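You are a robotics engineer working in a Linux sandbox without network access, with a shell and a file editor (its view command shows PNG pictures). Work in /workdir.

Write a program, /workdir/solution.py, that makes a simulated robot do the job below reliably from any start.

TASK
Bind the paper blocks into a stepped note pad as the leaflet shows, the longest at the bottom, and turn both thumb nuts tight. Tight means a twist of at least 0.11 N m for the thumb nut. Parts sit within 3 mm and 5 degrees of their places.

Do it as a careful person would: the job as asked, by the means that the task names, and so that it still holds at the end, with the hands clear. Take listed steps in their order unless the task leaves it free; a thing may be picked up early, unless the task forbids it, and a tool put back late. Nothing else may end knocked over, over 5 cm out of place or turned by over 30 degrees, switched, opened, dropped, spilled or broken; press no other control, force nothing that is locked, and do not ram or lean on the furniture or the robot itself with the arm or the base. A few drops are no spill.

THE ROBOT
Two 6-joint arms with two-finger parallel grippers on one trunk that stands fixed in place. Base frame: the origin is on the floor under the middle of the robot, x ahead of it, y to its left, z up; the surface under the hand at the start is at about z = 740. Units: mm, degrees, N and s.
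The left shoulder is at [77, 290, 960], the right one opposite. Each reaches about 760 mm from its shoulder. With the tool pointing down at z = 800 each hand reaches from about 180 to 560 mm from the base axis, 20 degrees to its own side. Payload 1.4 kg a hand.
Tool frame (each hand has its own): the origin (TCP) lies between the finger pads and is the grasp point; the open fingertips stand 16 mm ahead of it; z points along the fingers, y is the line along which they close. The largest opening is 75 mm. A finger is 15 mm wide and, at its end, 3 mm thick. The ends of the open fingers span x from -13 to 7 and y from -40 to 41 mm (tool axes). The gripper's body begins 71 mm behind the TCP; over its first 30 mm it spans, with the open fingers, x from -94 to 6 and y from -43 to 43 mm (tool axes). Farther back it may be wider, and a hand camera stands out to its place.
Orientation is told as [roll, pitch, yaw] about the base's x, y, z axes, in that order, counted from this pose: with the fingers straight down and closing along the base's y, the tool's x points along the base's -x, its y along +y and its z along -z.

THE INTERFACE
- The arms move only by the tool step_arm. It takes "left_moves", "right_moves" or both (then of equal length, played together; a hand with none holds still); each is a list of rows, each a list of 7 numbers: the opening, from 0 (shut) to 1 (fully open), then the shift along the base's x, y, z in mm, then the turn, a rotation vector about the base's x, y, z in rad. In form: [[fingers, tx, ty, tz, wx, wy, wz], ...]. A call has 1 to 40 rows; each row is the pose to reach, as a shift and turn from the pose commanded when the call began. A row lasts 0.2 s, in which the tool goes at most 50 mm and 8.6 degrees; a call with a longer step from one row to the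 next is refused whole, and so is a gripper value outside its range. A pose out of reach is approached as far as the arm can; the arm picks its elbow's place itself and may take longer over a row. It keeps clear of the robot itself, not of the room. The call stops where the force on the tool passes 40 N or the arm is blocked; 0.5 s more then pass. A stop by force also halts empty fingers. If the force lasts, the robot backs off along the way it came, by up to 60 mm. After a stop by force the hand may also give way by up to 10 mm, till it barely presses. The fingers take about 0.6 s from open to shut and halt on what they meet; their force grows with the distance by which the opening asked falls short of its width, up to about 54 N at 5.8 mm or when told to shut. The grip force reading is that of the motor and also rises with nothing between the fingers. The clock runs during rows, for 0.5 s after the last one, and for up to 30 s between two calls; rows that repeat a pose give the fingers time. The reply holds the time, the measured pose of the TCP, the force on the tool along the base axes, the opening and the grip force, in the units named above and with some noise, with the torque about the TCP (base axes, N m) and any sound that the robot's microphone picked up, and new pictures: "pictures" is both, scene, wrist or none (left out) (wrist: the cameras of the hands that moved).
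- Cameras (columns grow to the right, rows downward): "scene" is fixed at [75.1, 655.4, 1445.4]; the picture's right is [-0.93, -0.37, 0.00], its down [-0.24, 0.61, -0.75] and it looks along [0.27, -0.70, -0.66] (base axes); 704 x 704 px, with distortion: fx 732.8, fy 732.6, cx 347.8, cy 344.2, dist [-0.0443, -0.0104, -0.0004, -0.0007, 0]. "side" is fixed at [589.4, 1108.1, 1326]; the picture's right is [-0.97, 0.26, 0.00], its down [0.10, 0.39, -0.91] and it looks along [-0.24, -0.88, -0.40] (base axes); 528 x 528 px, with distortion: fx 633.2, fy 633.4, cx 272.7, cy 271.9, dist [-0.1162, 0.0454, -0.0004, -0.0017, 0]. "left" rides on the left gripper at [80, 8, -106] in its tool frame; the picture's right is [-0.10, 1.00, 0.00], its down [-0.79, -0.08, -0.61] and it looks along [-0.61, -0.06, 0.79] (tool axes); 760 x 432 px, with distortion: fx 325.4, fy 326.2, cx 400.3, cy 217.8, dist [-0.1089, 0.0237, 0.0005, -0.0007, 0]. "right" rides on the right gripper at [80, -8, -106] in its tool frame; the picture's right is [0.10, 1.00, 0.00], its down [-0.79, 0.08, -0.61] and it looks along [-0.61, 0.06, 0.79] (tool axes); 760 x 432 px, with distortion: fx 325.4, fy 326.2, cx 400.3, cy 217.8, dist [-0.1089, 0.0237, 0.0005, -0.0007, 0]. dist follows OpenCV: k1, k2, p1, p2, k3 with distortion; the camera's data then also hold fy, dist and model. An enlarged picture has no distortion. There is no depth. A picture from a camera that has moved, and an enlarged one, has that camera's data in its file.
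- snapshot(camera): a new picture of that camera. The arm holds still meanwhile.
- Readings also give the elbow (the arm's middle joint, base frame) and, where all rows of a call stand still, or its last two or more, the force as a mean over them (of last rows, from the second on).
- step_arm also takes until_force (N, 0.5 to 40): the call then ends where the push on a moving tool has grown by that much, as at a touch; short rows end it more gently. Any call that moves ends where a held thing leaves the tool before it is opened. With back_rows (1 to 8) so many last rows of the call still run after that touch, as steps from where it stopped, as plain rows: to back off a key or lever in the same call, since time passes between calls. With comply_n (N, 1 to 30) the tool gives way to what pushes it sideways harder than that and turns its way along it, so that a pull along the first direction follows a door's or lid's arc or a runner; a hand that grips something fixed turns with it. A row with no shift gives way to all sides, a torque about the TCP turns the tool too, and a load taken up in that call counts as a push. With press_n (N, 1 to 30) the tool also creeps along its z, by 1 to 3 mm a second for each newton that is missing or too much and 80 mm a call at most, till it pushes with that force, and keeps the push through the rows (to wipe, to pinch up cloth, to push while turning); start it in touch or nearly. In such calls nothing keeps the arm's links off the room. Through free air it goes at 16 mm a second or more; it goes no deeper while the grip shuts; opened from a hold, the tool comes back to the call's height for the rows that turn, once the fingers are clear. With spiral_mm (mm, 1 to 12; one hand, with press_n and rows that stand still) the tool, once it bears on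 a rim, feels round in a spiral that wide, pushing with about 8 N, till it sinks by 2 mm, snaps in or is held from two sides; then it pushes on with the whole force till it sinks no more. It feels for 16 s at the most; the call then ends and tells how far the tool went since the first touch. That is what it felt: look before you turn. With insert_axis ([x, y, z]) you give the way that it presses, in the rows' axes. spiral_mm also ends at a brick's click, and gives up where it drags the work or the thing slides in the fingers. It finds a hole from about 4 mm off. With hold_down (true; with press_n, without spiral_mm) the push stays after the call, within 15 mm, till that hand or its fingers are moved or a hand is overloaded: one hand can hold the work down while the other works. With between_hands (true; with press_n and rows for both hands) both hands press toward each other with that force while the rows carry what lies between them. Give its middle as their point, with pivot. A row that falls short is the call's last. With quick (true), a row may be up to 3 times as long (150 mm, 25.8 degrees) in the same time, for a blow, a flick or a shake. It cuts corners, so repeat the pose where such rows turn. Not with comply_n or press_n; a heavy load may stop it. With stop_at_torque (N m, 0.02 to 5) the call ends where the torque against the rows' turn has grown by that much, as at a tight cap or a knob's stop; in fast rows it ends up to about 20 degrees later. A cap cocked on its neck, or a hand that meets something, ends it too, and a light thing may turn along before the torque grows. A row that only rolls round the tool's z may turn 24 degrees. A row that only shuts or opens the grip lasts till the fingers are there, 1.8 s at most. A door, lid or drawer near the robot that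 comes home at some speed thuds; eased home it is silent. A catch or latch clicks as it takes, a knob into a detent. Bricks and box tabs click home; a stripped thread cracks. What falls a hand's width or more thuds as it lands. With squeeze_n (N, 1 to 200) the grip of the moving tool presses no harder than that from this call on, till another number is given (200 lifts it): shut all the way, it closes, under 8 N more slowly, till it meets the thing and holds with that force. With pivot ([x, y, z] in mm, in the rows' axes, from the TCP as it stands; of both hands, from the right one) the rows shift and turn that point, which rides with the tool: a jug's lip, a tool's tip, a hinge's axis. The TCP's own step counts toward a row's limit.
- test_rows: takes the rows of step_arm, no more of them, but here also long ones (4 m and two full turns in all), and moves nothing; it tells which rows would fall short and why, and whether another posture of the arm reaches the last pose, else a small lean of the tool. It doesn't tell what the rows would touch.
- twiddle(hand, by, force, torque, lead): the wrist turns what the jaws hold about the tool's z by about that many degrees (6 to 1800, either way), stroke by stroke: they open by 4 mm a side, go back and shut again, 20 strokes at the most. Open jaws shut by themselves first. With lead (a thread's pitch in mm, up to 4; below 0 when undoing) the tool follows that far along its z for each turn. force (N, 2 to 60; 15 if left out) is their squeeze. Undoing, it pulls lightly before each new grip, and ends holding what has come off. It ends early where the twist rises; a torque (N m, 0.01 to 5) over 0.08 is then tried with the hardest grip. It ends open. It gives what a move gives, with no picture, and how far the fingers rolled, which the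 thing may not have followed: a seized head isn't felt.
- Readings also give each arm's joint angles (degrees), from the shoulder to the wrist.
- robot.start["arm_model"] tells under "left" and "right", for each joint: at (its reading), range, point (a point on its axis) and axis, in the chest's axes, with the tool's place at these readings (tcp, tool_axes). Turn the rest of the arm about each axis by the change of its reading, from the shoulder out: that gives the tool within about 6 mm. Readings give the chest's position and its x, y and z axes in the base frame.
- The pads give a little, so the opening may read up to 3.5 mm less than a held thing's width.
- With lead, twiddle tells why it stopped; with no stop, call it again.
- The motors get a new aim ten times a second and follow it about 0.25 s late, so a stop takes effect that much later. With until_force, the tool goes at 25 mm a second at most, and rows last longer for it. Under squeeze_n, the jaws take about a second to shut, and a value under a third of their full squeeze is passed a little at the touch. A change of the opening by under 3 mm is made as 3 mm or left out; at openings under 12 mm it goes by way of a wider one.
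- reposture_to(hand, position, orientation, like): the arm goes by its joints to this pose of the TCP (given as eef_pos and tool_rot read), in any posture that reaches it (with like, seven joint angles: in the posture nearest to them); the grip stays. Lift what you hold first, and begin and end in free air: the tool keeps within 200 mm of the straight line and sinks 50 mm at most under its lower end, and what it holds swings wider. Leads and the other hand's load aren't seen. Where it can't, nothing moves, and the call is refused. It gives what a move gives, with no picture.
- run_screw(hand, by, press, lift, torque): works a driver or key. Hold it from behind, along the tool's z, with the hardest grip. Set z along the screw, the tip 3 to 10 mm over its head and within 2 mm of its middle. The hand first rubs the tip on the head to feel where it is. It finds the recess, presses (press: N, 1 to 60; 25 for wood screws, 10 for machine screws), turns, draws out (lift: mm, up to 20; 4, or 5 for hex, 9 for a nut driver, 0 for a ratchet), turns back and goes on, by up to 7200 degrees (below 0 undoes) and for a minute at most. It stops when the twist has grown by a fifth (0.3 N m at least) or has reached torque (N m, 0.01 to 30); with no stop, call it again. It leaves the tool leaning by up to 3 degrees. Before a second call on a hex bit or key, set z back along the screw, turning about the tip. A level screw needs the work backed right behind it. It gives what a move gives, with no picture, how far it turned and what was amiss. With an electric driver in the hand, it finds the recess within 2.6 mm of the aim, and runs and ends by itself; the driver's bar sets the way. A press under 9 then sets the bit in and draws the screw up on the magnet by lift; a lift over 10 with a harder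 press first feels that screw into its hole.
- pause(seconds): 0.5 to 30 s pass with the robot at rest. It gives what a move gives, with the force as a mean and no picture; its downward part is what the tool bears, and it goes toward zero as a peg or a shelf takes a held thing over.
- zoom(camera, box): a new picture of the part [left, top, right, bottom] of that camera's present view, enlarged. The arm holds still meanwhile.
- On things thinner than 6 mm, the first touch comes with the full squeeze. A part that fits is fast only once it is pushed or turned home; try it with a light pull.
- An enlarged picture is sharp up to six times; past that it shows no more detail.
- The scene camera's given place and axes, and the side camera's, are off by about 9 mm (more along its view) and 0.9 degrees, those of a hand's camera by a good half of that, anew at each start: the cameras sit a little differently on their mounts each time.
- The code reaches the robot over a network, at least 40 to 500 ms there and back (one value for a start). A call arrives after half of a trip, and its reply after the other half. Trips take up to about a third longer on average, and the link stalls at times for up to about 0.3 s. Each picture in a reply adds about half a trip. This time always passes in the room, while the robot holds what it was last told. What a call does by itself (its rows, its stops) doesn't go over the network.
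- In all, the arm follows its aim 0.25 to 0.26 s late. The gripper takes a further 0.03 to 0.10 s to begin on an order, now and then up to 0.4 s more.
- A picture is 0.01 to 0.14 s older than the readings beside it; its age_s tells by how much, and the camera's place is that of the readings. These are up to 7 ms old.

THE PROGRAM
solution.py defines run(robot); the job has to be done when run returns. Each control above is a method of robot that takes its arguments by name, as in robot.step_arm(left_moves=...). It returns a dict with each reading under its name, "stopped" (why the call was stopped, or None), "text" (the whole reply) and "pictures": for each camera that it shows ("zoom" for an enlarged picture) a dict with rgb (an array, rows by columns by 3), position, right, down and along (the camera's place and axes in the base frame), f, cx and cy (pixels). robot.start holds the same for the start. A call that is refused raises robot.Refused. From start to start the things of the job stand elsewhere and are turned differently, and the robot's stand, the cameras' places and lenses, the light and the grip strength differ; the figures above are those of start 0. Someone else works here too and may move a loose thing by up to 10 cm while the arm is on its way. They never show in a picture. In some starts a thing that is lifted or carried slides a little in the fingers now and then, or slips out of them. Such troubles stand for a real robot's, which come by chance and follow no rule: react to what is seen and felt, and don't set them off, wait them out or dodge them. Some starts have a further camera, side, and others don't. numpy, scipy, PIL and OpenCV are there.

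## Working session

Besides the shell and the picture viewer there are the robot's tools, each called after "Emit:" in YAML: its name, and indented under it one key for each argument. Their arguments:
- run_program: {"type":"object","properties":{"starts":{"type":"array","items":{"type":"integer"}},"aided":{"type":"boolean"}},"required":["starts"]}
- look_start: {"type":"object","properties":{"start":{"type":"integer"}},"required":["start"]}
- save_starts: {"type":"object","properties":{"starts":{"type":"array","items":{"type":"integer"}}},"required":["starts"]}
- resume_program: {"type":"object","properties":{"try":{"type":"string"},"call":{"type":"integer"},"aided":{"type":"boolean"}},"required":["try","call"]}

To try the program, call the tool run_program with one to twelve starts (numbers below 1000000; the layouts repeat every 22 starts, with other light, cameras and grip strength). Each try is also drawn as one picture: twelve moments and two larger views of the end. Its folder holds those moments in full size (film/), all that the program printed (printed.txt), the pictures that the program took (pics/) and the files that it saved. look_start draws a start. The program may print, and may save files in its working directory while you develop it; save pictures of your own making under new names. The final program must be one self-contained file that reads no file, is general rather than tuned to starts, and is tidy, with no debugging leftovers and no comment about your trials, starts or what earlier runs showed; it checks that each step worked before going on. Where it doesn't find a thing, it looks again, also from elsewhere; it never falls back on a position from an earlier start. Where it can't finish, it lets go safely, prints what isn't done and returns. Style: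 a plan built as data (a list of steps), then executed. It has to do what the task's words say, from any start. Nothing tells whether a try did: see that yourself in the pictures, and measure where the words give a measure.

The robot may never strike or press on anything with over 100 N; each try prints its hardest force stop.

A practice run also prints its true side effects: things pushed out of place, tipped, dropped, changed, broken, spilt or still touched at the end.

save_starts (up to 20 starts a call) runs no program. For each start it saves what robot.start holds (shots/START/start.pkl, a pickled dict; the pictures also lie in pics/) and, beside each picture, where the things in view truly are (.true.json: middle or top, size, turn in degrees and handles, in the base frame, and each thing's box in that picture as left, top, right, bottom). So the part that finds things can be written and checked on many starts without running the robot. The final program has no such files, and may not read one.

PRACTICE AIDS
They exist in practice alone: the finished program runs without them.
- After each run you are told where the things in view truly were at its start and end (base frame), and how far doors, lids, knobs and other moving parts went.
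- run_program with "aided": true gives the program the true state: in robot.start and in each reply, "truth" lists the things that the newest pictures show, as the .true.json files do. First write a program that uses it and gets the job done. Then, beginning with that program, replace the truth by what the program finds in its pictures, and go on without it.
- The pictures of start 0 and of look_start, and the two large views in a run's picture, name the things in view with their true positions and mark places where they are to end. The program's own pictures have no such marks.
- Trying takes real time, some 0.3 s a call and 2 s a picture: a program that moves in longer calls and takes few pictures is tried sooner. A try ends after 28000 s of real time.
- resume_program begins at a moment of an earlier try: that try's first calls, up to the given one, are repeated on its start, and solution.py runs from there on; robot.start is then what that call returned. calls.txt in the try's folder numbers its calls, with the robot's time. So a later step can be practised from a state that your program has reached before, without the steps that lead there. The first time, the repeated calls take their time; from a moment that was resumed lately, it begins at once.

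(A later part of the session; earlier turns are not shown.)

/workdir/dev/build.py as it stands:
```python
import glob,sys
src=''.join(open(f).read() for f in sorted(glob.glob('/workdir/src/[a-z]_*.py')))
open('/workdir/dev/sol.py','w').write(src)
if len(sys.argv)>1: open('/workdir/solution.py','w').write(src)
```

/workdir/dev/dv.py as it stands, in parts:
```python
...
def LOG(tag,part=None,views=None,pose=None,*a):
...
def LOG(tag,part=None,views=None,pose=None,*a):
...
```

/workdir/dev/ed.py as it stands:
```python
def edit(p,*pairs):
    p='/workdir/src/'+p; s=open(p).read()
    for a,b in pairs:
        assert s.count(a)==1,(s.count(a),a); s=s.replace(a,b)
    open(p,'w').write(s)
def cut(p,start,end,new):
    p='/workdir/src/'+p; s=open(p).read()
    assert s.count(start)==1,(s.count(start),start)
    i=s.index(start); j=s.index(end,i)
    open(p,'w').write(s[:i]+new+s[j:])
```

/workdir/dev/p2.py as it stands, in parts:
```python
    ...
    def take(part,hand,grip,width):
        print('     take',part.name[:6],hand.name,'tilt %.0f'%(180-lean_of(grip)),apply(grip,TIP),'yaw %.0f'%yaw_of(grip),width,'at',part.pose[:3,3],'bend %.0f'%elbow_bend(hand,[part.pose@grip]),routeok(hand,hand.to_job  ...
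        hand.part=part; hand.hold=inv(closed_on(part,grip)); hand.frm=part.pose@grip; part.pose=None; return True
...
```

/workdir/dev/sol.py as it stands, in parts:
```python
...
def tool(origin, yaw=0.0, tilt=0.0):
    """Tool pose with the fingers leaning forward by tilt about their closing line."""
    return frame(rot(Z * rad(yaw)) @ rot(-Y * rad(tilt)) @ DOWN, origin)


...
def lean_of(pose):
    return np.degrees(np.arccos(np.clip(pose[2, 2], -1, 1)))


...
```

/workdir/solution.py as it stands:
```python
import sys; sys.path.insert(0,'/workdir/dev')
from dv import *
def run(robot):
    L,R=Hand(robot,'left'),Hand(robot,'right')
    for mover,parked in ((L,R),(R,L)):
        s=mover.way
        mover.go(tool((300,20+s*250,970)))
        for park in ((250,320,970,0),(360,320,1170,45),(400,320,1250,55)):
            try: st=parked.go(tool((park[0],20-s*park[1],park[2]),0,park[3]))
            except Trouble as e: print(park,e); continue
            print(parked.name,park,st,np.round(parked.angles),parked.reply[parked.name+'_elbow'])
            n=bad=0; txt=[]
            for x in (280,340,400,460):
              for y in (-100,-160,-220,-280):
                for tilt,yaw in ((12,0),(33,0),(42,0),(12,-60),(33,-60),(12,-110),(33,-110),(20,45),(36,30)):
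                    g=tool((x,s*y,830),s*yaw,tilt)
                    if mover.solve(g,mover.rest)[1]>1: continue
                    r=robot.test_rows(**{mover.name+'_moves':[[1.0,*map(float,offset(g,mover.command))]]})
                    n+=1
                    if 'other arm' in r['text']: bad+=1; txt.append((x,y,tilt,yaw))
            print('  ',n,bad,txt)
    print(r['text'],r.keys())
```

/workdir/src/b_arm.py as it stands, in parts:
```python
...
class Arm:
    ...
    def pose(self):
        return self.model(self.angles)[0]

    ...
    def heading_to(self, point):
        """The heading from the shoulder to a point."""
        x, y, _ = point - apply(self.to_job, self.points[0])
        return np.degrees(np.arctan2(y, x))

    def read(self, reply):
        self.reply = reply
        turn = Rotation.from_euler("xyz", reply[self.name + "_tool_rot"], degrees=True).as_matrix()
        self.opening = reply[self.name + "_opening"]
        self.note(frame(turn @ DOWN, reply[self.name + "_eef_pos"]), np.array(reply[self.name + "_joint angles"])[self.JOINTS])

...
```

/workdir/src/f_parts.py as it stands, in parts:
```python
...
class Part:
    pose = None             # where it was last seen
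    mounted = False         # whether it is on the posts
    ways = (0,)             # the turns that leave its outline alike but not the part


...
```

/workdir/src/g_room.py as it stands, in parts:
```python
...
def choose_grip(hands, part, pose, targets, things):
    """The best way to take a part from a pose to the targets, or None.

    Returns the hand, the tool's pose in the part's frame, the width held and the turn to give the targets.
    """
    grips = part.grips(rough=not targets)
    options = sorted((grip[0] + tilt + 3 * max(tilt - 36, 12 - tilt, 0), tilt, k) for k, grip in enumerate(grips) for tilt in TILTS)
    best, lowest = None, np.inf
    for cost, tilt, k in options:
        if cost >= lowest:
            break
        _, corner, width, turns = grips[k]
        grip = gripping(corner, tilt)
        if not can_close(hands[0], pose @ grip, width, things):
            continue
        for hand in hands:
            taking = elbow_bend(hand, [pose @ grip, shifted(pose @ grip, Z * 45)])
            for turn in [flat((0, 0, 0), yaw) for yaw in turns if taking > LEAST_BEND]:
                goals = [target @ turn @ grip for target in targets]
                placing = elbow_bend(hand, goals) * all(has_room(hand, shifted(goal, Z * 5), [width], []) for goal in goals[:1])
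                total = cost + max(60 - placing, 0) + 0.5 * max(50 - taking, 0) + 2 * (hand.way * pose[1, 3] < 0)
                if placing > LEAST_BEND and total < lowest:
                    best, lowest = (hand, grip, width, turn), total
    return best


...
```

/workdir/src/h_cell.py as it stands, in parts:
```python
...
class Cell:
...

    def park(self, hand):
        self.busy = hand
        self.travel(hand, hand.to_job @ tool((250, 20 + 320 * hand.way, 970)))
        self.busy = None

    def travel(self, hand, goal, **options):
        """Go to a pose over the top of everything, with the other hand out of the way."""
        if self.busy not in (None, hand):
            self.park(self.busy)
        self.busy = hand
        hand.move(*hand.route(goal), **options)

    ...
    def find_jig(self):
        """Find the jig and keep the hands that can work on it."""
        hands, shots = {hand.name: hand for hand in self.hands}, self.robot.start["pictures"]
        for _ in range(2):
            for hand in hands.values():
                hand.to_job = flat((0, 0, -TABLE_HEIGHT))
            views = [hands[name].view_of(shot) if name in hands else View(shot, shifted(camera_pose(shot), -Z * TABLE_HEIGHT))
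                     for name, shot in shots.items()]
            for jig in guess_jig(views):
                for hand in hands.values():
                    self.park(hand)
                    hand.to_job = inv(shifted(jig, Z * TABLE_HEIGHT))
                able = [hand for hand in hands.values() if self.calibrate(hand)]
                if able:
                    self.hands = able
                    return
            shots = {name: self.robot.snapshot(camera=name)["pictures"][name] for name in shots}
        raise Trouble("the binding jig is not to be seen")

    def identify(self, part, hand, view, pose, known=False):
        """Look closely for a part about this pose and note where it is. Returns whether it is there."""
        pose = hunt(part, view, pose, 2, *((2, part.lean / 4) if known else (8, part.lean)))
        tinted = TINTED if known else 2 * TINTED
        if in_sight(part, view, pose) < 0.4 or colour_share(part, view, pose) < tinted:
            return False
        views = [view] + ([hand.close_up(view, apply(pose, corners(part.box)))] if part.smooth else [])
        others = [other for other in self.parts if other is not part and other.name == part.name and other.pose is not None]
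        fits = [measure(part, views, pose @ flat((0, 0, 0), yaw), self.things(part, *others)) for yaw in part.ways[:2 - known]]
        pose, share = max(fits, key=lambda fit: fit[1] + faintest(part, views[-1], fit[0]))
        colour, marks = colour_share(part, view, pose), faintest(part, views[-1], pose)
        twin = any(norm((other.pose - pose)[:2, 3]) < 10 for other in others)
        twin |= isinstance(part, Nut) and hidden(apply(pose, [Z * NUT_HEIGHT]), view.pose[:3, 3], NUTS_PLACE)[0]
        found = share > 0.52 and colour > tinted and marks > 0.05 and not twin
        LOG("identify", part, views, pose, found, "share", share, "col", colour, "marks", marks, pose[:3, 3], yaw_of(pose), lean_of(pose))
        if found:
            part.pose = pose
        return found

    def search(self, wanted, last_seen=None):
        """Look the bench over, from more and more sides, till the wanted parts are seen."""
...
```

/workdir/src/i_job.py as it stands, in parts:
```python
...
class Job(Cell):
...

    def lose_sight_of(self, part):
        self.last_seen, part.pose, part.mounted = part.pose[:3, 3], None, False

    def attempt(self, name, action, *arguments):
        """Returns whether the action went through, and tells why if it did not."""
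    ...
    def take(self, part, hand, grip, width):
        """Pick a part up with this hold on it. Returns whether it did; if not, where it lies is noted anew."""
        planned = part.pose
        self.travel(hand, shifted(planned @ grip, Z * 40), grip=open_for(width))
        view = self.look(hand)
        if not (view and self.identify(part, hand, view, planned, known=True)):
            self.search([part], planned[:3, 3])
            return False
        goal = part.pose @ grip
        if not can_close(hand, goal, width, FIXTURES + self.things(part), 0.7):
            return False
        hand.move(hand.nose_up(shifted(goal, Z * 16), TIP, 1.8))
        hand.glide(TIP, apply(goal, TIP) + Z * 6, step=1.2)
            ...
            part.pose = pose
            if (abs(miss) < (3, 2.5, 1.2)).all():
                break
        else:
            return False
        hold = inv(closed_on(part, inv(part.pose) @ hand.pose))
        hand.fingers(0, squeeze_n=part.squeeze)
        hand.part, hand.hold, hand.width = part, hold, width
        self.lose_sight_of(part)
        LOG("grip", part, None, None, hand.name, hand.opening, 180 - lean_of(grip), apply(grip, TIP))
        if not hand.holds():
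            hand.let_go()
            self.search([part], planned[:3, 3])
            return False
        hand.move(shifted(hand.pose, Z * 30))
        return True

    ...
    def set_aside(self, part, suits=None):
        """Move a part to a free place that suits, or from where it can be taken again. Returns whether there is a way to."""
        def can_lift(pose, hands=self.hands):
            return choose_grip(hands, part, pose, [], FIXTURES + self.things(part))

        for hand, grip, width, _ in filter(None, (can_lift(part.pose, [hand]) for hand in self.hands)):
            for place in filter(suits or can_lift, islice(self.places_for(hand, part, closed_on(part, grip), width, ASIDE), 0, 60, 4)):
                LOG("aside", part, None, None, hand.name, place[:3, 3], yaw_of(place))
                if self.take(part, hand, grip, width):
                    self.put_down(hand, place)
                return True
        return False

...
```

```bash
cd /workdir/dev; python3 - <<'EOF'
from ed import *
edit('h_cell.py',('''    def park(self, hand):
        self.busy = hand
        self.travel(hand, hand.to_job @ tool((250, 20 + 320 * hand.way, 970)))
''','''    def park(self, hand, ahead=380, height=1200, tilt=50):
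        """Hold a hand up on its own side, where the other arm passes under it."""
        self.busy = hand
        self.travel(hand, hand.to_job @ tool((ahead, 20 + 320 * hand.way, height), 0, tilt))
'''),
('''            shots = {name: self.robot.snapshot''','''            for hand in hands.values():
                self.park(hand, 300, 1000, 15)
            shots = {name: self.robot.snapshot'''),
('found = share > 0.52 and colour > tinted and marks > 0.05 and not twin','found = share > 0.52 and marks > 0.05 and share + marks > (0.75 if known else 0.85) and colour > tinted and not twin'))
edit('f_parts.py',('''    mounted = False         # whether it is on the posts
''','''    mounted = False         # whether it is on the posts
    tried = ()              # the hands and tilts with which it has been reached for
'''))
edit('g_room.py',('''                total = cost + max(60 - placing, 0) + 0.5 * max(50 - taking, 0) + 2 * (hand.way * pose[1, 3] < 0)
''','''                total = cost + max(60 - placing, 0) + max(50 - taking, 0) + 2 * (hand.way * pose[1, 3] < 0)
                total += sum(4 + 8 * (abs(tilt - earlier) < 5) for other, earlier in part.tried if other is hand)
'''))
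edit('i_job.py',('''    def lose_sight_of(self, part):
        self.last_seen, part.pose, part.mounted = part.pose[:3, 3], None, False

''',''),
('''        self.lose_sight_of(part)
        LOG(''','''        self.last_seen, part.pose = part.pose[:3, 3], None
        LOG('''),
('''                    self.lose_sight_of(part)
''','''                    self.search(near + [part], part.pose[:3, 3])
'''),
('''        planned = part.pose
''','''        planned = part.pose
        part.tried += ((hand, 180 - lean_of(grip)),)
'''),
('''        for hand, grip, width, _ in filter(None, (can_lift(part.pose, [hand]) for hand in self.hands)):''',
'''        hands = sorted(self.hands, key=lambda hand: abs(hand.heading_to(part.pose[:3, 3])))
        for hand, grip, width, _ in filter(None, (can_lift(part.pose, [hand]) for hand in hands)):'''),
('ASIDE), 0, 60, 4)','ASIDE), 0, 160, 8)'))
EOF
python3 build.py; sed -i 's/hand.to_job @ tool((250, 20 + 320 \* hand.way, 970))/hand.to_job @ tool((380, 20 + 320 * hand.way, 1200),0,50)/' p2.py
cat > summ.py <<'EOF'
import sys,glob,re,collections
for d in sorted(sum([glob.glob('/workdir/runs/%s*'%a) for a in sys.argv[1:]],[]),key=lambda d:int(d.split('start')[-1].split('_')[0])):
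    try: L=open(d+'/log.txt').read().split('\n')
    except OSError: continue
    steps=[]; 
    for l in L:
        if l.startswith('=='): steps.append([l.split()[1],collections.Counter()])
        elif l.split() and steps: steps[-1][1][l.split()[0]]+=1
    out=[]
    for n,c in steps:
        n=int(n); x=[]
        if n==1: x.append('id%d'%c['identify'])
        if n>1:
            for k,nom in (('identify',1),('down',2),('inspect',3),('seated',1),('aside',0),('look',0),('!!',0),('nut',10),('stroke',26 if n<14 else 12)):
                if c[k]>nom and not (k=='!!' and n==16): x.append('%s%d'%(k[:3],c[k]))
        if x: out.append('%d:%s'%(n,','.join(x)))
    st=int(d.split('start')[-1].split('_')[0]); print(d.split('/')[-1],'L%d'%(st%22),' '.join(out))
EOF
python3 summ.py 040
```

```text
040_start48 L4 1:id19 4:!!8
040_start50 L6 1:id17 11:asi4,!!5
040_start52 L8 1:id17 11:!!5
040_start53 L9 1:id18 5:ins4 11:ide4,dow3,ins4,asi1
040_start54 L10 1:id23 2:ins4 7:ide3,sea3,!!5
040_start55 L11 1:id17 6:ide3,ins4,asi2
040_start57 L13 1:id23 7:ins4 10:ins4
040_start58 L14 1:id18 6:ins4 9:ide3,sea2,!!1 11:ins4
040_start59 L15 1:id16 2:ide2,dow4 3:ins4 10:ide4 13:ide2,ins9,!!1
040_start60 L16 1:id19 6:ide2,ins4,asi1 14:!!1,str14
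040_start61 L17 1:id20 3:dow3
040_start91 L3 1:id15 2:ide3,sea2,!!1 6:ide2,dow4 9:ide2,ins5,asi1 12:ide4,dow4,ins8,!!5
```

```bash
cd /workdir; cp dev/wrap.py solution.py; cat solution.py; python3 dev/build.py; wc -l src/*.py dev/sol.py; ls runs | tail -20
```

```text
import sys; sys.path.insert(0,'/workdir/dev')
from dv import *
def run(robot):
    HOOK.update(stop=None,most=8)
    try: sol.run(Rec(robot))
    except Stop: pass
    91 src/a_geom.py
   251 src/b_arm.py
   224 src/c_view.py
   114 src/d_jig.py
   122 src/e_hand.py
   113 src/f_parts.py
   132 src/f_search.py
   110 src/g_room.py
   138 src/h_cell.py
   352 src/i_job.py
  1647 dev/sol.py
  3294 total
038_start4
038_start5
038_start7
038_start8
039_start47
039_start69
040_start48
040_start50
040_start52
040_start53
040_start54
040_start55
040_start57
040_start58
040_start59
040_start60
040_start61
040_start91
041_start50
042_start50
```

```bash
cd /workdir; cat src/a_geom.py src/b_arm.py src/c_view.py
```

```text
from itertools import islice

import cv2
import numpy as np
from scipy import fft
from scipy.optimize import minimize
from scipy.spatial.transform import Rotation

# ---------------------------------------------------------------- geometry

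X, Y, Z = np.eye(3)
DOWN = np.diag([-1.0, 1.0, -1.0])           # tool axes at roll = pitch = yaw = 0
inv, norm, rad = np.linalg.inv, np.linalg.norm, np.radians


def rot(vector):
    return cv2.Rodrigues(np.asarray(vector, float))[0]


def rotvec(matrix):
    return Rotation.from_matrix(matrix).as_rotvec()


def frame(axes=np.eye(3), origin=(0, 0, 0)):
    pose = np.eye(4)
    pose[:3, :3], pose[:3, 3] = axes, origin
    return pose


def flat(origin, yaw=0.0):
    return frame(rot(Z * rad(yaw)), origin)


def tool(origin, yaw=0.0, tilt=0.0):
    """Tool pose with the fingers leaning forward by tilt about their closing line."""
    return frame(rot(Z * rad(yaw)) @ rot(-Y * rad(tilt)) @ DOWN, origin)


def twist(x):
    return frame(rot(x[3:6]), x[:3])


def shifted(pose, shift):
    return frame(origin=shift) @ pose


def apply(pose, points):
    return np.asarray(points, float) @ pose[:3, :3].T + pose[:3, 3]


def spread_out(poses, points):
    """The points under each of the poses."""
    return points @ poses[:, :3, :3].transpose(0, 2, 1) + poses[:, None, :3, 3]


def scattered(pose, steps):
    """The pose moved by each of the steps."""
    poses = np.tile(pose, (len(steps), 1, 1))
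    poses[:, :3, :3] = Rotation.from_rotvec(steps[:, 3:]).as_matrix() @ pose[:3, :3]
    poses[:, :3, 3] += steps[:, :3]
    return poses


def grid(*ranges):
    return np.stack(np.meshgrid(*ranges, indexing="ij"), -1).reshape(-1, len(ranges)).astype(float)


def batches(poses):
    return np.array_split(np.array(poses), len(poses) // 500 + 1)


def offset(goal, pose):
    """Shift and rotation vector, in the outer axes, that take pose to goal."""
    return np.r_[goal[:3, 3] - pose[:3, 3], rotvec(goal[:3, :3] @ pose[:3, :3].T)]


def moved(pose, step):
    return frame(rot(step[3:]) @ pose[:3, :3], pose[:3, 3] + step[:3])


def yaw_of(pose):
    """Heading of a pose's y axis from the outer y axis, in degrees."""
    return np.degrees(np.arctan2(-pose[0, 1], pose[1, 1]))


def lean_of(pose):
    return np.degrees(np.arccos(np.clip(pose[2, 2], -1, 1)))


def wrap(angle, period=360.0):
    return (angle + period / 2) % period - period / 2


# ---------------------------------------------------------------- arms

DECK_FRONT, DECK_TOP = 197, 872         # a hand's camera must keep before or above these, in the base frame
LEAST_BEND = 24                         # an elbow that is bent less than this counts as stretched
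CLEAR_HEIGHT = 85                       # a hand whose TCP is this high passes over the posts and all else


class Trouble(Exception):
    """A step did not work."""


class Arm:
    """One arm, moved in the job frame.

    The readings are off by joint offsets, sag and backlash; a Kalman filter learns these from the
    pictures. Friction makes each joint trail its aim, so the aim is set ahead the way the joint goes;
    a second filter learns by how much.
    """
    JOINTS = [0, 1, 3, 4, 5, 6]
    OFFSET, SAG, BASE, FLANGE, BACKLASH, DRIFT = (slice(6 * k, 6 * k + 6) for k in range(6))
    SPREAD = np.r_[[2.0] * 6, [1.0] * 6, [12.0] * 3, [0.015] * 3, [2.0] * 3, [0.008] * 3, [0.08] * 6, [0.06] * 6]

    def __init__(self, robot, name):
        start, model = robot.start, robot.start["arm_model"][name]
        chest = frame(np.array(start["chest axes"]).T, start["chest position"])
        self.robot, self.name, self.to_job = robot, name, np.eye(4)
        self.way = 1 if name == "left" else -1
        self.rest = np.array(model["at"])[self.JOINTS]
        self.low, self.high = np.array(model["range"])[self.JOINTS].T
        self.points = apply(chest, np.array(model["point"])[self.JOINTS])
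        self.axes = np.array(model["axis"])[self.JOINTS] @ chest[:3, :3].T
        self.axes /= norm(self.axes, axis=1)[:, None]
        self.tip = chest @ frame(rot(rotvec(np.array(model["tool_axes"]).T)), model["tcp"])
        self.errors, self.doubt = np.zeros(len(self.SPREAD)), np.diag(self.SPREAD ** 2)
        self.errors[self.BACKLASH][0] = 0.1
        self.side = np.zeros(6)                     # the way each joint last went, -1 to 1
        self.bias, self.friction = np.zeros(6), np.array([0.12, 0.5, 0.2, 0.22, 0.2, 0.18])
        self.lag_doubt = np.diag(np.r_[[4.0] * 3, [0.01] * 3, 0.3 * self.friction] ** 2)
        self.motors = np.array(start[name + "_joint angles"])[self.JOINTS]
        self.read(start)
        self.command, self.grip = self.read_pose, 1.0
        self.mount = inv(self.read_pose) @ camera_pose(start["pictures"][name])
        self.read_mount = self.mount.copy()

    def chain(self, angles, pose=np.eye(4)):
        axes, points = np.empty((6, 3)), np.empty((6, 3))
        for k in range(6):
            axes[k], points[k] = pose[:3, :3] @ self.axes[k], apply(pose, self.points[k])
            turn = rot(self.axes[k] * rad(angles[k] - self.rest[k]))
            pose = pose @ frame(turn, self.points[k] - turn @ self.points[k])
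        pose = pose @ self.tip
        return pose, rad(np.c_[np.cross(axes, pose[:3, 3] - points), axes].T)

    def loads(self, angles):
        """Roughly how hard the hand's weight turns each joint."""
        pose, jacobian = self.chain(angles)
        return -np.degrees(jacobian[2] + np.cross(jacobian[3:].T, pose[:3, :3] @ (-44, 0, -110))[:, 2]) / 200

    def model(self, angles):
        """True tool pose in the job frame at these link angles, and its Jacobian."""
        e = self.errors
        true = angles + e[self.OFFSET] + e[self.SAG] * self.loads(angles) + e[self.DRIFT]
        pose, jacobian = self.chain(true, self.to_job @ twist(e[self.BASE]))
        return pose @ twist(e[self.FLANGE]), jacobian

    def solve(self, goal, angles=None, model=None, margin=1.5):
        """Joint angles for a pose, and by how much they miss it."""
        angles = (self.angles if angles is None else angles).copy()
        weight = np.array([1, 1, 1, 200, 200, 200])
        for _ in range(25):
            pose, jacobian = (model or self.model)(angles)
            miss, jacobian = offset(goal, pose) * weight, jacobian * weight[:, None]
            if norm(miss) < 0.02:
                break
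            step = np.linalg.solve(jacobian.T @ jacobian + 0.03 * min(norm(miss), 20) * np.eye(6), jacobian.T @ miss)
            new = np.clip(angles + step / max(1, abs(step).max() / 20), self.low + margin, self.high - margin)
            if abs(new - angles).max() < 0.002:
                break
            angles = new
        return angles, norm(miss)

    @property
    def angles(self):
        return self.motors - self.errors[self.BACKLASH] * self.side

    @property
    def pose(self):
        return self.model(self.angles)[0]

    def clears_deck(self, angles):
        """Whether the camera keeps off the deck that the arms stand on."""
        x, _, z = apply(self.chain(angles)[0], self.read_mount[:3, 3])
        return x > DECK_FRONT or z > DECK_TOP

    def heading_to(self, point):
        """The heading from the shoulder to a point."""
        x, y, _ = point - apply(self.to_job, self.points[0])
        return np.degrees(np.arctan2(y, x))

    def read(self, reply):
        self.reply = reply
        turn = Rotation.from_euler("xyz", reply[self.name + "_tool_rot"], degrees=True).as_matrix()
        self.opening = reply[self.name + "_opening"]
        self.note(frame(turn @ DOWN, reply[self.name + "_eef_pos"]), np.array(reply[self.name + "_joint angles"])[self.JOINTS])

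    def note(self, read_pose, guess):
        """Take in where the motors put the tool; guess: their angles, roughly."""
        self.read_pose = read_pose
        motors = self.solve(read_pose, guess, self.chain, margin=-5)[0]
        keep = np.ones(len(self.SPREAD))
        keep[self.DRIFT] = np.exp(-0.02 - norm(motors - self.motors) / 25)
        self.errors *= keep
        self.doubt = self.doubt * np.outer(keep, keep) + np.diag((1 - keep ** 2) * self.SPREAD ** 2)
        self.motors = motors

    def sensitivity(self):
        """How the tool's pose depends on the errors."""
        pose, jacobian = self.model(self.angles)
        base, turn = self.to_job, pose[:3, :3]
        swing = np.c_[np.cross(base[:3, :3].T, pose[:3, 3] - base[:3, 3]), base[:3, :3].T].T
        return np.c_[jacobian, jacobian * self.loads(self.angles), np.r_[base[:3, :3], np.zeros((3, 3))], swing,
                     np.kron(np.eye(2), turn), -jacobian * self.side, jacobian]

    def learn(self, pose, spread):
        """Take in a measured tool pose with its covariance."""
        first = self.errors.copy()
        for _ in range(3):
            slope = self.sensitivity()
            gain = self.doubt @ slope.T @ inv(slope @ self.doubt @ slope.T + spread)
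            self.errors = first + gain @ (offset(pose, self.pose) + slope @ (self.errors - first))
        self.doubt -= gain @ slope @ self.doubt
        self.doubt = (self.doubt + self.doubt.T) / 2

    def play(self, path, grip=None, free=True, hold=0, **options):
        """Run through joint angles, one set a row. free: nothing but friction holds the arm back."""
        self.grip = self.grip if grip is None else grip / 75
        start = last = self.angles
        aim, commands = self.motors, [self.command]
        for angles in path:
            going = abs(angles - last) > 0.01
            self.side = np.where(going, np.sign(angles - last), self.side)
            aim = np.where(going, angles + (self.friction + self.errors[self.BACKLASH]) * self.side, aim)
            last, begin = np.where(going, angles, last), commands[-1]
            step = offset(moved(self.chain(aim)[0], self.bias), begin)
            count = int(max(norm(step[:3]) / 49, np.degrees(norm(step[3:])) / 8.4)) + 1
            commands += [moved(begin, step * (k + 1) / count) for k in range(count)]
        commands += commands[-1:] * hold
        for first in range(1, len(commands), 40):
            rows = [[self.grip, *map(float, offset(pose, self.command))] for pose in commands[first:first + 40]]
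            self.read(self.robot.step_arm(**{self.name + "_moves": rows}, pictures="none", **options))
            self.command = commands[first + len(rows) - 1]
            stopped = self.reply["stopped"] or next((told for key, told in self.reply.items() if "out of reach" in key), None)
            if stopped:
                self.command = moved(self.read_pose, self.bias)
                return stopped
        if free:
            self.learn_lag(last + self.errors[self.BACKLASH] * self.side, last - start)
        return None

    def learn_lag(self, wanted, change):
        """Learn from where the motors came to rest how far the command must lead them."""
        pose, jacobian = self.chain(wanted)
        slid = abs(change) > 0.1
        slope = np.c_[np.eye(6), jacobian * self.side * slid]
        self.lag_doubt[:6, :6] += (0.02 + norm(change) / 60) * np.diag([0.6, 0.6, 1.5] + [0.002] * 3) ** 2
        noise = np.diag([0.8, 0.8, 1.2] + [0.002] * 3) ** 2 + jacobian * np.where(slid, 0.003, 1.0) @ jacobian.T
        gain = self.lag_doubt @ slope.T @ inv(slope @ self.lag_doubt @ slope.T + noise)
        step = gain @ offset(pose, self.read_pose)
        self.bias, self.friction = self.bias + step[:6], np.clip(self.friction + step[6:], 0.03, 1.5)
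        self.lag_doubt -= gain @ slope @ self.lag_doubt

    def fingers(self, opening, pictures="none", **options):
        """Open or shut the fingers, with the arm at rest."""
        self.grip = opening / 75
        self.read(self.robot.step_arm(**{self.name + "_moves": [[self.grip] + [0.0] * 6] * 3}, pictures=pictures, **options))

    def settle(self):
        """Wait till the arm has stopped swaying."""
        for _ in range(4):
            before = self.read_pose
            self.read(self.robot.pause(seconds=0.5))
            if norm((self.read_pose - before)[:3, 3]) < 0.3:
                return

    def glide(self, point, target, dive=0.8, step=0.6, **options):
        """Lower a point that rides with the tool to a target, tipping the tool's nose down by dive degrees.

        The tipping keeps shoulder, elbow and wrist all sliding one way, which makes the move repeatable.
        """
        path, angles, begin = [], self.angles, apply(self.pose, point)
        count = int(norm(target - begin) / step) + 1
        for part in np.arange(1, count + 1) / count:
            for _ in range(2):
                pose, jacobian = self.model(angles)
                lever = jacobian[:3, :4] + np.cross(jacobian[3:, :4].T, pose[:3, :3] @ point).T
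                miss = np.r_[begin + part * (target - begin) - apply(pose, point), part * dive - (angles - self.angles)[1:4].sum()]
                angles = angles + np.r_[np.linalg.solve(np.r_[lever, [[0, 1, 1, 1]]], miss), 0, 0]
            path.append(angles)
        if abs(angles - self.angles)[0] * norm(lever[:, 0]) < 0.25:
            path = [np.r_[self.angles[0], angles[1:]] for angles in path]
        return self.play(path, hold=1, comply_n=30, **options)

    def nose_up(self, goal, point, degrees):
        """The goal, tipped back about a point of the tool so that glides bring it level."""
        axis = self.model(self.solve(goal)[0])[1][3:, 1]
        centre = apply(goal, point)
        return frame(origin=centre) @ frame(rot(-axis / norm(axis) * rad(degrees))) @ frame(origin=-centre) @ goal

    def line(self, goals, step=40.0, turn=7.0):
        """Joint angles along straight lines through the goals, slowing toward the end."""
        path, pose, angles = [], self.pose, self.angles
        for index, goal in enumerate(goals):
            change = offset(goal, pose)
            count = int(np.ceil(max(norm(change[:3]) / step, np.degrees(norm(change[3:])) / turn, 1e-3)))
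            parts = list(np.arange(1, count + 1) / count)
            if index == len(goals) - 1:
                size = max(norm(change[:3]), 300 * norm(change[3:]), 1e-3)
                parts[-1:] = [1 - left / size for left in (8, 2.5, 0.7) if left < 0.6 * size / count] + [1]
            for part in parts:
                angles, miss = self.solve(moved(pose, change * part), angles)
                if miss > (4.0 if part == 1 and index == len(goals) - 1 else 15.0):
                    raise Trouble(f"the {self.name} hand cannot reach there")
                path.append(angles)
            pose = goal
        return path

    def go(self, *goals, step=40.0, turn=7.0, **options):
        """Move through the goals. Returns why the move was stopped, if it was."""
        return self.play(self.line(goals, step, turn), **options)

    def lifted(self, pose):
        """The pose, raised till the hand passes over the work and its camera over the deck, and drawn in to within reach."""
        x, _, z = apply(self.chain(self.solve(pose, self.rest)[0])[0], self.read_mount[:3, 3])
        pose = shifted(pose, Z * max(CLEAR_HEIGHT - pose[2, 3], DECK_TOP + 15 - z - max(x - DECK_FRONT - 30, 0), 0))
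        for _ in range(10):
            if self.solve(pose, self.rest)[0][2] > LEAST_BEND - 4:
                break
            pose = shifted(pose, rot(Z * rad(self.heading_to(pose[:3, 3]))) @ X * -5)
        return pose

    def route(self, goal):
        """Poses that lead up, straight across, turning the way the joints can, and down to the goal."""
        start, end = self.lifted(self.pose), self.lifted(goal)
        first, last = self.solve(start)[0], self.solve(end, self.rest)[0]
        count = int(max(abs(last - first).max() / 40, norm((end - start)[:3, 3]) / 80)) + 1
        across = [self.lifted(frame(self.model(first + part * (last - first))[0][:3, :3], (start + part * (end - start))[:3, 3]))
                  for part in np.arange(1, count) / count]
        rise, drop = ([high] if low[2, 3] < high[2, 3] else [] for low, high in ((self.pose, start), (goal, end)))
        return rise + across + drop + [goal]


# ---------------------------------------------------------------- pictures

WHITE = (-0.14, 0.24)       # tints are counted from that of the racks' wood


def camera_pose(shot):
    return frame(rot(rotvec(np.array([shot["right"], shot["down"], shot["along"]]).T)), shot["position"])


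class View:
    """A picture with its lens and its camera's pose in the job frame."""

    def __init__(self, shot, pose, cast=(0, 0)):
        self.rgb, self.pose, self.cast = shot["rgb"], pose, cast
        self.focal = np.array([shot["f"], shot.get("fy", shot["f"])], float)
        self.centre = np.array([shot["cx"], shot["cy"]], float)
        self.dist = np.array(shot.get("dist", np.zeros(5)), float)
        self.image = cv2.GaussianBlur(self.rgb.astype(np.float32), (0, 0), 0.7)
        self.free = np.ones(self.rgb.shape[:2], np.uint8)       # zero where the hand is in the way
        self.free[:3] = self.free[-3:] = self.free[:, :3] = self.free[:, -3:] = 0
        self.fields = {}

    def project(self, points, pose=None):
        pose = self.pose if pose is None else pose
        local = (np.asarray(points, float) - pose[:3, 3]) @ pose[:3, :3]
        depth = np.maximum(local[..., 2], 1e-3)
        x, y = local[..., 0] / depth, local[..., 1] / depth
        k1, k2, p1, p2, k3 = self.dist
        r2 = np.minimum(x * x + y * y, 3.0)
        gain = 1 + r2 * (k1 + r2 * (k2 + r2 * k3))
        bent = np.stack([x * gain + 2 * p1 * x * y + p2 * (r2 + 2 * x * x),
                         y * gain + p1 * (r2 + 2 * y * y) + 2 * p2 * x * y], -1)
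        return np.clip(bent * self.focal + self.centre, -2e4, 2e4)

    def sample(self, pixels, image=None, method=cv2.INTER_LINEAR):
        shape = pixels.shape[:-1]
        grid = pixels.reshape(shape[0], -1, 2).astype(np.float32)
        values = cv2.remap(self.image if image is None else image, grid, None, method)
        return values.reshape(shape + values.shape[2:])

    def shows(self, pixels):
        return self.sample(pixels, self.free, cv2.INTER_NEAREST) > 0

    def directions(self, blur):
        """For each pixel, the direction across the edges near it (as a doubled angle) times their clearness."""
        if blur not in self.fields:
            logs = np.log(self.image + 20)
            dx, dy = (cv2.Sobel(logs, -1, k, 1 - k, scale=1 / 8) for k in (1, 0))
            field = np.dstack([(dx * dx - dy * dy).sum(2), (2 * dx * dy).sum(2)])
            field *= (self.free / ((dx * dx + dy * dy).sum(2) + 0.05 ** 2))[..., None]
            self.fields[blur] = cv2.GaussianBlur(field, (0, 0), blur)
        return self.fields[blur]

    def tints(self):
        """For each pixel, the logs of red and of blue over green, less the camera's colour cast."""
        logs = np.log(self.image + 6)
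        return logs[..., ::2] - logs[..., 1:2] - np.float32(self.cast)

    def likeness(self, tint):
        """For each pixel, how like this tint it is (0 to 1), be it under a sheen, and whether it is free."""
        if tint not in self.fields:
            away, paler = self.tints() - np.float32(tint), np.subtract(WHITE, tint) + 1e-6
            away = away - np.clip(away @ paler / (paler @ paler), 0, 0.3)[..., None] * paler
            like = np.exp(-0.5 * (away ** 2).sum(2) / (0.06 + 0.06 * norm(tint)) ** 2)
            self.fields[tint] = np.dstack([like * self.free, self.free]).astype(np.float32)
        return self.fields[tint]

    def cover(self, points, grow=5):
        """Leave out what lies behind the hull of these points."""
        ahead = (points - self.pose[:3, 3]) @ self.pose[:3, 2] > 5
        if ahead.sum() > 2:
            hull = cv2.convexHull(self.project(points[ahead]).astype(np.int32))
            cv2.fillConvexPoly(self.free, hull, 0)
            cv2.polylines(self.free, [hull], True, 0, 2 * grow)


# An edge is a row of: point, direction, kind.
STEP, RIDGE, DARK_LEFT = 0, 1, 2


def segment(a, b, spacing, kind=STEP, trim=1.0):
    a, b = np.array(a, float), np.array(b, float)
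    length = norm(b - a)
    count = max(1, round(length / spacing))
    places = trim + (length - 2 * trim) * (np.arange(count) + 0.5) / count
    return np.c_[a + np.outer(places, b - a) / length, np.tile((b - a) / length, (count, 1)), np.full(count, kind)]


def ring(centre, radius, count):
    angle = (np.arange(count) + 0.5) * 2 * np.pi / count
    out = np.c_[np.cos(angle), np.sin(angle), np.zeros(count)]
    return np.c_[centre + radius * out, np.cross(Z, out), np.full(count, STEP)]


def corners(box):
    return np.array([(x, y, z) for z in box[4:6] for x, y in
                     ((box[0], box[2]), (box[1], box[2]), (box[1], box[3]), (box[0], box[3]))], float)


def box_edges(box, spacing):
    c = corners(box)
    return np.vstack([segment(c[level + k], c[level + (k + 1) % 4], spacing) for level in (0, 4) for k in range(4)])


def flanks(centre, radius, low, high, eye, spacing):
    """The two outlines of an upright cylinder as seen from the eye."""
    toward = np.r_[eye[:2] - centre[:2], 0]
    lean = min(radius / norm(toward), 0.9)
    toward /= norm(toward)
    places = [np.r_[centre[:2], 0] + radius * (lean * toward + way * np.sqrt(1 - lean ** 2) * np.cross(Z, toward))
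              for way in (1, -1)]
    return np.vstack([segment(place + Z * low, place + Z * high, spacing, trim=0.3) for place in places])


def hidden(points, eye, boxes):
    boxes = np.array(boxes, float).reshape(-1, 6)
    sight = eye - points
    sight = np.where(abs(sight) < 1e-6, 1e-6, sight)[:, None]
    a, b = (boxes[:, 0::2] + 0.15 - points[:, None]) / sight, (boxes[:, 1::2] - 0.15 - points[:, None]) / sight
    enter, leave = np.minimum(a, b).max(2), np.maximum(a, b).min(2)
    return ((enter < leave) & (leave > 0) & (enter < 1)).any(1)


def edge_peaks(view, edges, camera, reach):
    """Across each edge: where the picture changes most, and how clearly."""
    at = view.project(edges[:, :3], camera)
    along = view.project(edges[:, :3] + 0.1 * edges[:, 3:6], camera) - at
    along /= norm(along, axis=1)[:, None] + 1e-9
    across, steps = np.c_[-along[:, 1], along[:, 0]], np.arange(-reach - 2, reach + 2.01, 0.5)
    line = at[:, None] + steps[None, :, None] * across[:, None]
    colour = sum(view.sample(line + k * along[:, None], method=cv2.INTER_CUBIC) for k in (-1.5, 0, 1.5)) / 3
    grey = colour.mean(2)
    level = cv2.blur(grey, (17, 1))[:, 4:-4] + 20
    change = colour[:, 5:-3] - colour[:, 3:-5]
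    before, here, after = grey[:, :-8], grey[:, 4:-4], grey[:, 8:]
    ridge = 0.9 * (2 * here - before - after) * (here > np.maximum(before, after))
    kind = edges[:, 6:7]
    response = np.where(kind == STEP, norm(change, axis=2), np.where(kind == RIDGE, ridge, -1.7 * change.mean(2)))
    a, b, c = response[:, :-2], response[:, 1:-1], response[:, 2:]
    peak = (b > a) & (b >= c)
    places = steps[5:-5] + 0.25 * (a - c) / np.where(peak, a - 2 * b + c, -1) * peak
    contrast = b / level[:, 1:-1]
    return at, across, places, peak * (contrast > 0.03) * contrast ** 2 / (contrast ** 2 + 0.08 ** 2)


def fit_edges(sights, pose, prior, widths, expected=None):
    """Fit a body's pose to its edges in some views.

    sights: pairs of a view and the edges (in the body's frame) to look for in it; prior: covariance
    of the pose about the expected one, in the body's frame; widths: search widths in pixels, wide
    to narrow. Returns the pose, the information gained, and the share of edges that were found.
    """
    expected, trust = pose if expected is None else expected, inv(prior)
    probes = np.array([0.1, 0.1, 0.1, 0.001, 0.001, 0.001])
    for width in widths:
        found = []
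        for view, edges in sights:
            camera = inv(pose) @ view.pose
            edges = edges[view.shows(view.project(edges[:, :3], camera))]
            if len(edges):
                at, across, places, weights = edge_peaks(view, edges, camera, int(2.5 * width) + 2)
                slope = [((view.project(edges[:, :3], inv(twist(probe)) @ camera) - at) * across).sum(1)
                         for probe in np.diag(probes)]
                found.append((np.array(slope).T / probes, places, weights))
        if not found:
            return expected, np.zeros((6, 6)), 0.0
        slope, places, weights = map(np.vstack, zip(*found))
        away, change = offset(inv(expected) @ pose, np.eye(4)), np.zeros(6)
        for _ in range(6):
            pull = weights * np.exp(-0.5 * ((places - (slope @ change)[:, None]) / width) ** 2)
            mass = pull.sum(1)
            target, sure = (pull * places).sum(1) / (mass + 1e-9), mass / (mass + 0.15)
            scaled = slope.T * sure / (2 * width) ** 2
            change = np.linalg.solve(scaled @ slope + trust, scaled @ target - trust @ away)
        pose = pose @ twist(change)
    return pose, scaled @ slope, float(np.mean(sure * (abs(target - slope @ change) < width)))


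def edge_scores(view, edges, poses, blur):
    """How well the edges lie along the picture's own edges, for a body at each of many poses."""
    scores, field = [], view.directions(blur)
    for batch in batches(poses):
        at, ahead = (view.project(spread_out(batch, edges[:, :3] + step * edges[:, 3:6])) for step in (0, 0.1))
        dx, dy = np.moveaxis(ahead - at, -1, 0)
        seen = view.sample(at, field)
        scores.append(((seen[..., 0] * (dy * dy - dx * dx) - seen[..., 1] * 2 * dx * dy) / (dx * dx + dy * dy + 1e-12)).mean(1))
    return np.concatenate(scores)


def carried(pose):
    """Matrix that turns a small twist in this pose's own frame into one about the outer origin."""
    turn = pose[:3, :3]
    return np.block([[turn, np.cross(pose[:3, 3], turn.T).T], [np.zeros((3, 3)), turn]])


def spread_of(shift, turn):
    """Covariance of a pose from standard deviations in mm and degrees."""
    return np.diag(np.r_[np.broadcast_to(shift, 3), rad(np.broadcast_to(turn, 3))] ** 2)


# ---------------------------------------------------------------- the gripper as its own camera sees it

FINGER = np.array([(-47.9, 0.2, -45), (-27.0, 0.2, -15), (-20.0, 0.2, 0), (-5.7, 0.2, 16), (5.2, 0.2, 16),
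                   (5.2, 3.0, 16), (4.8, 6.6, -2.9), (4.6, 8.2, -10.8), (3.9, 23.1, -45)])
FINGER_ROOT = np.array([(5, 0, -72), (5, 26, -55), (5, 12, -72), (-60, 0, -60)])
PALM = (-94, 6, -45, 45, -72, -57)


def finger(points, opening, way):
    return (points + Y * opening / 2) * (1, way, 1)


def finger_edges(opening):
    outlines = [finger(FINGER, opening, way)[::way] for way in (1, -1)]
    return np.vstack([segment(a, b, 1.2, DARK_LEFT, 0.6) for line in outlines for a, b in zip(line, line[1:])])


def cover_hand(view, pose, opening):
    for way in (1, -1):
        for points in (FINGER[1:-1], np.r_[FINGER[[0, 1, -2, -1]], FINGER_ROOT, [(5, 0, -12)]]):
            view.cover(apply(pose, finger(points, opening, way)), 4)
    view.cover(apply(pose, corners(PALM)))
```

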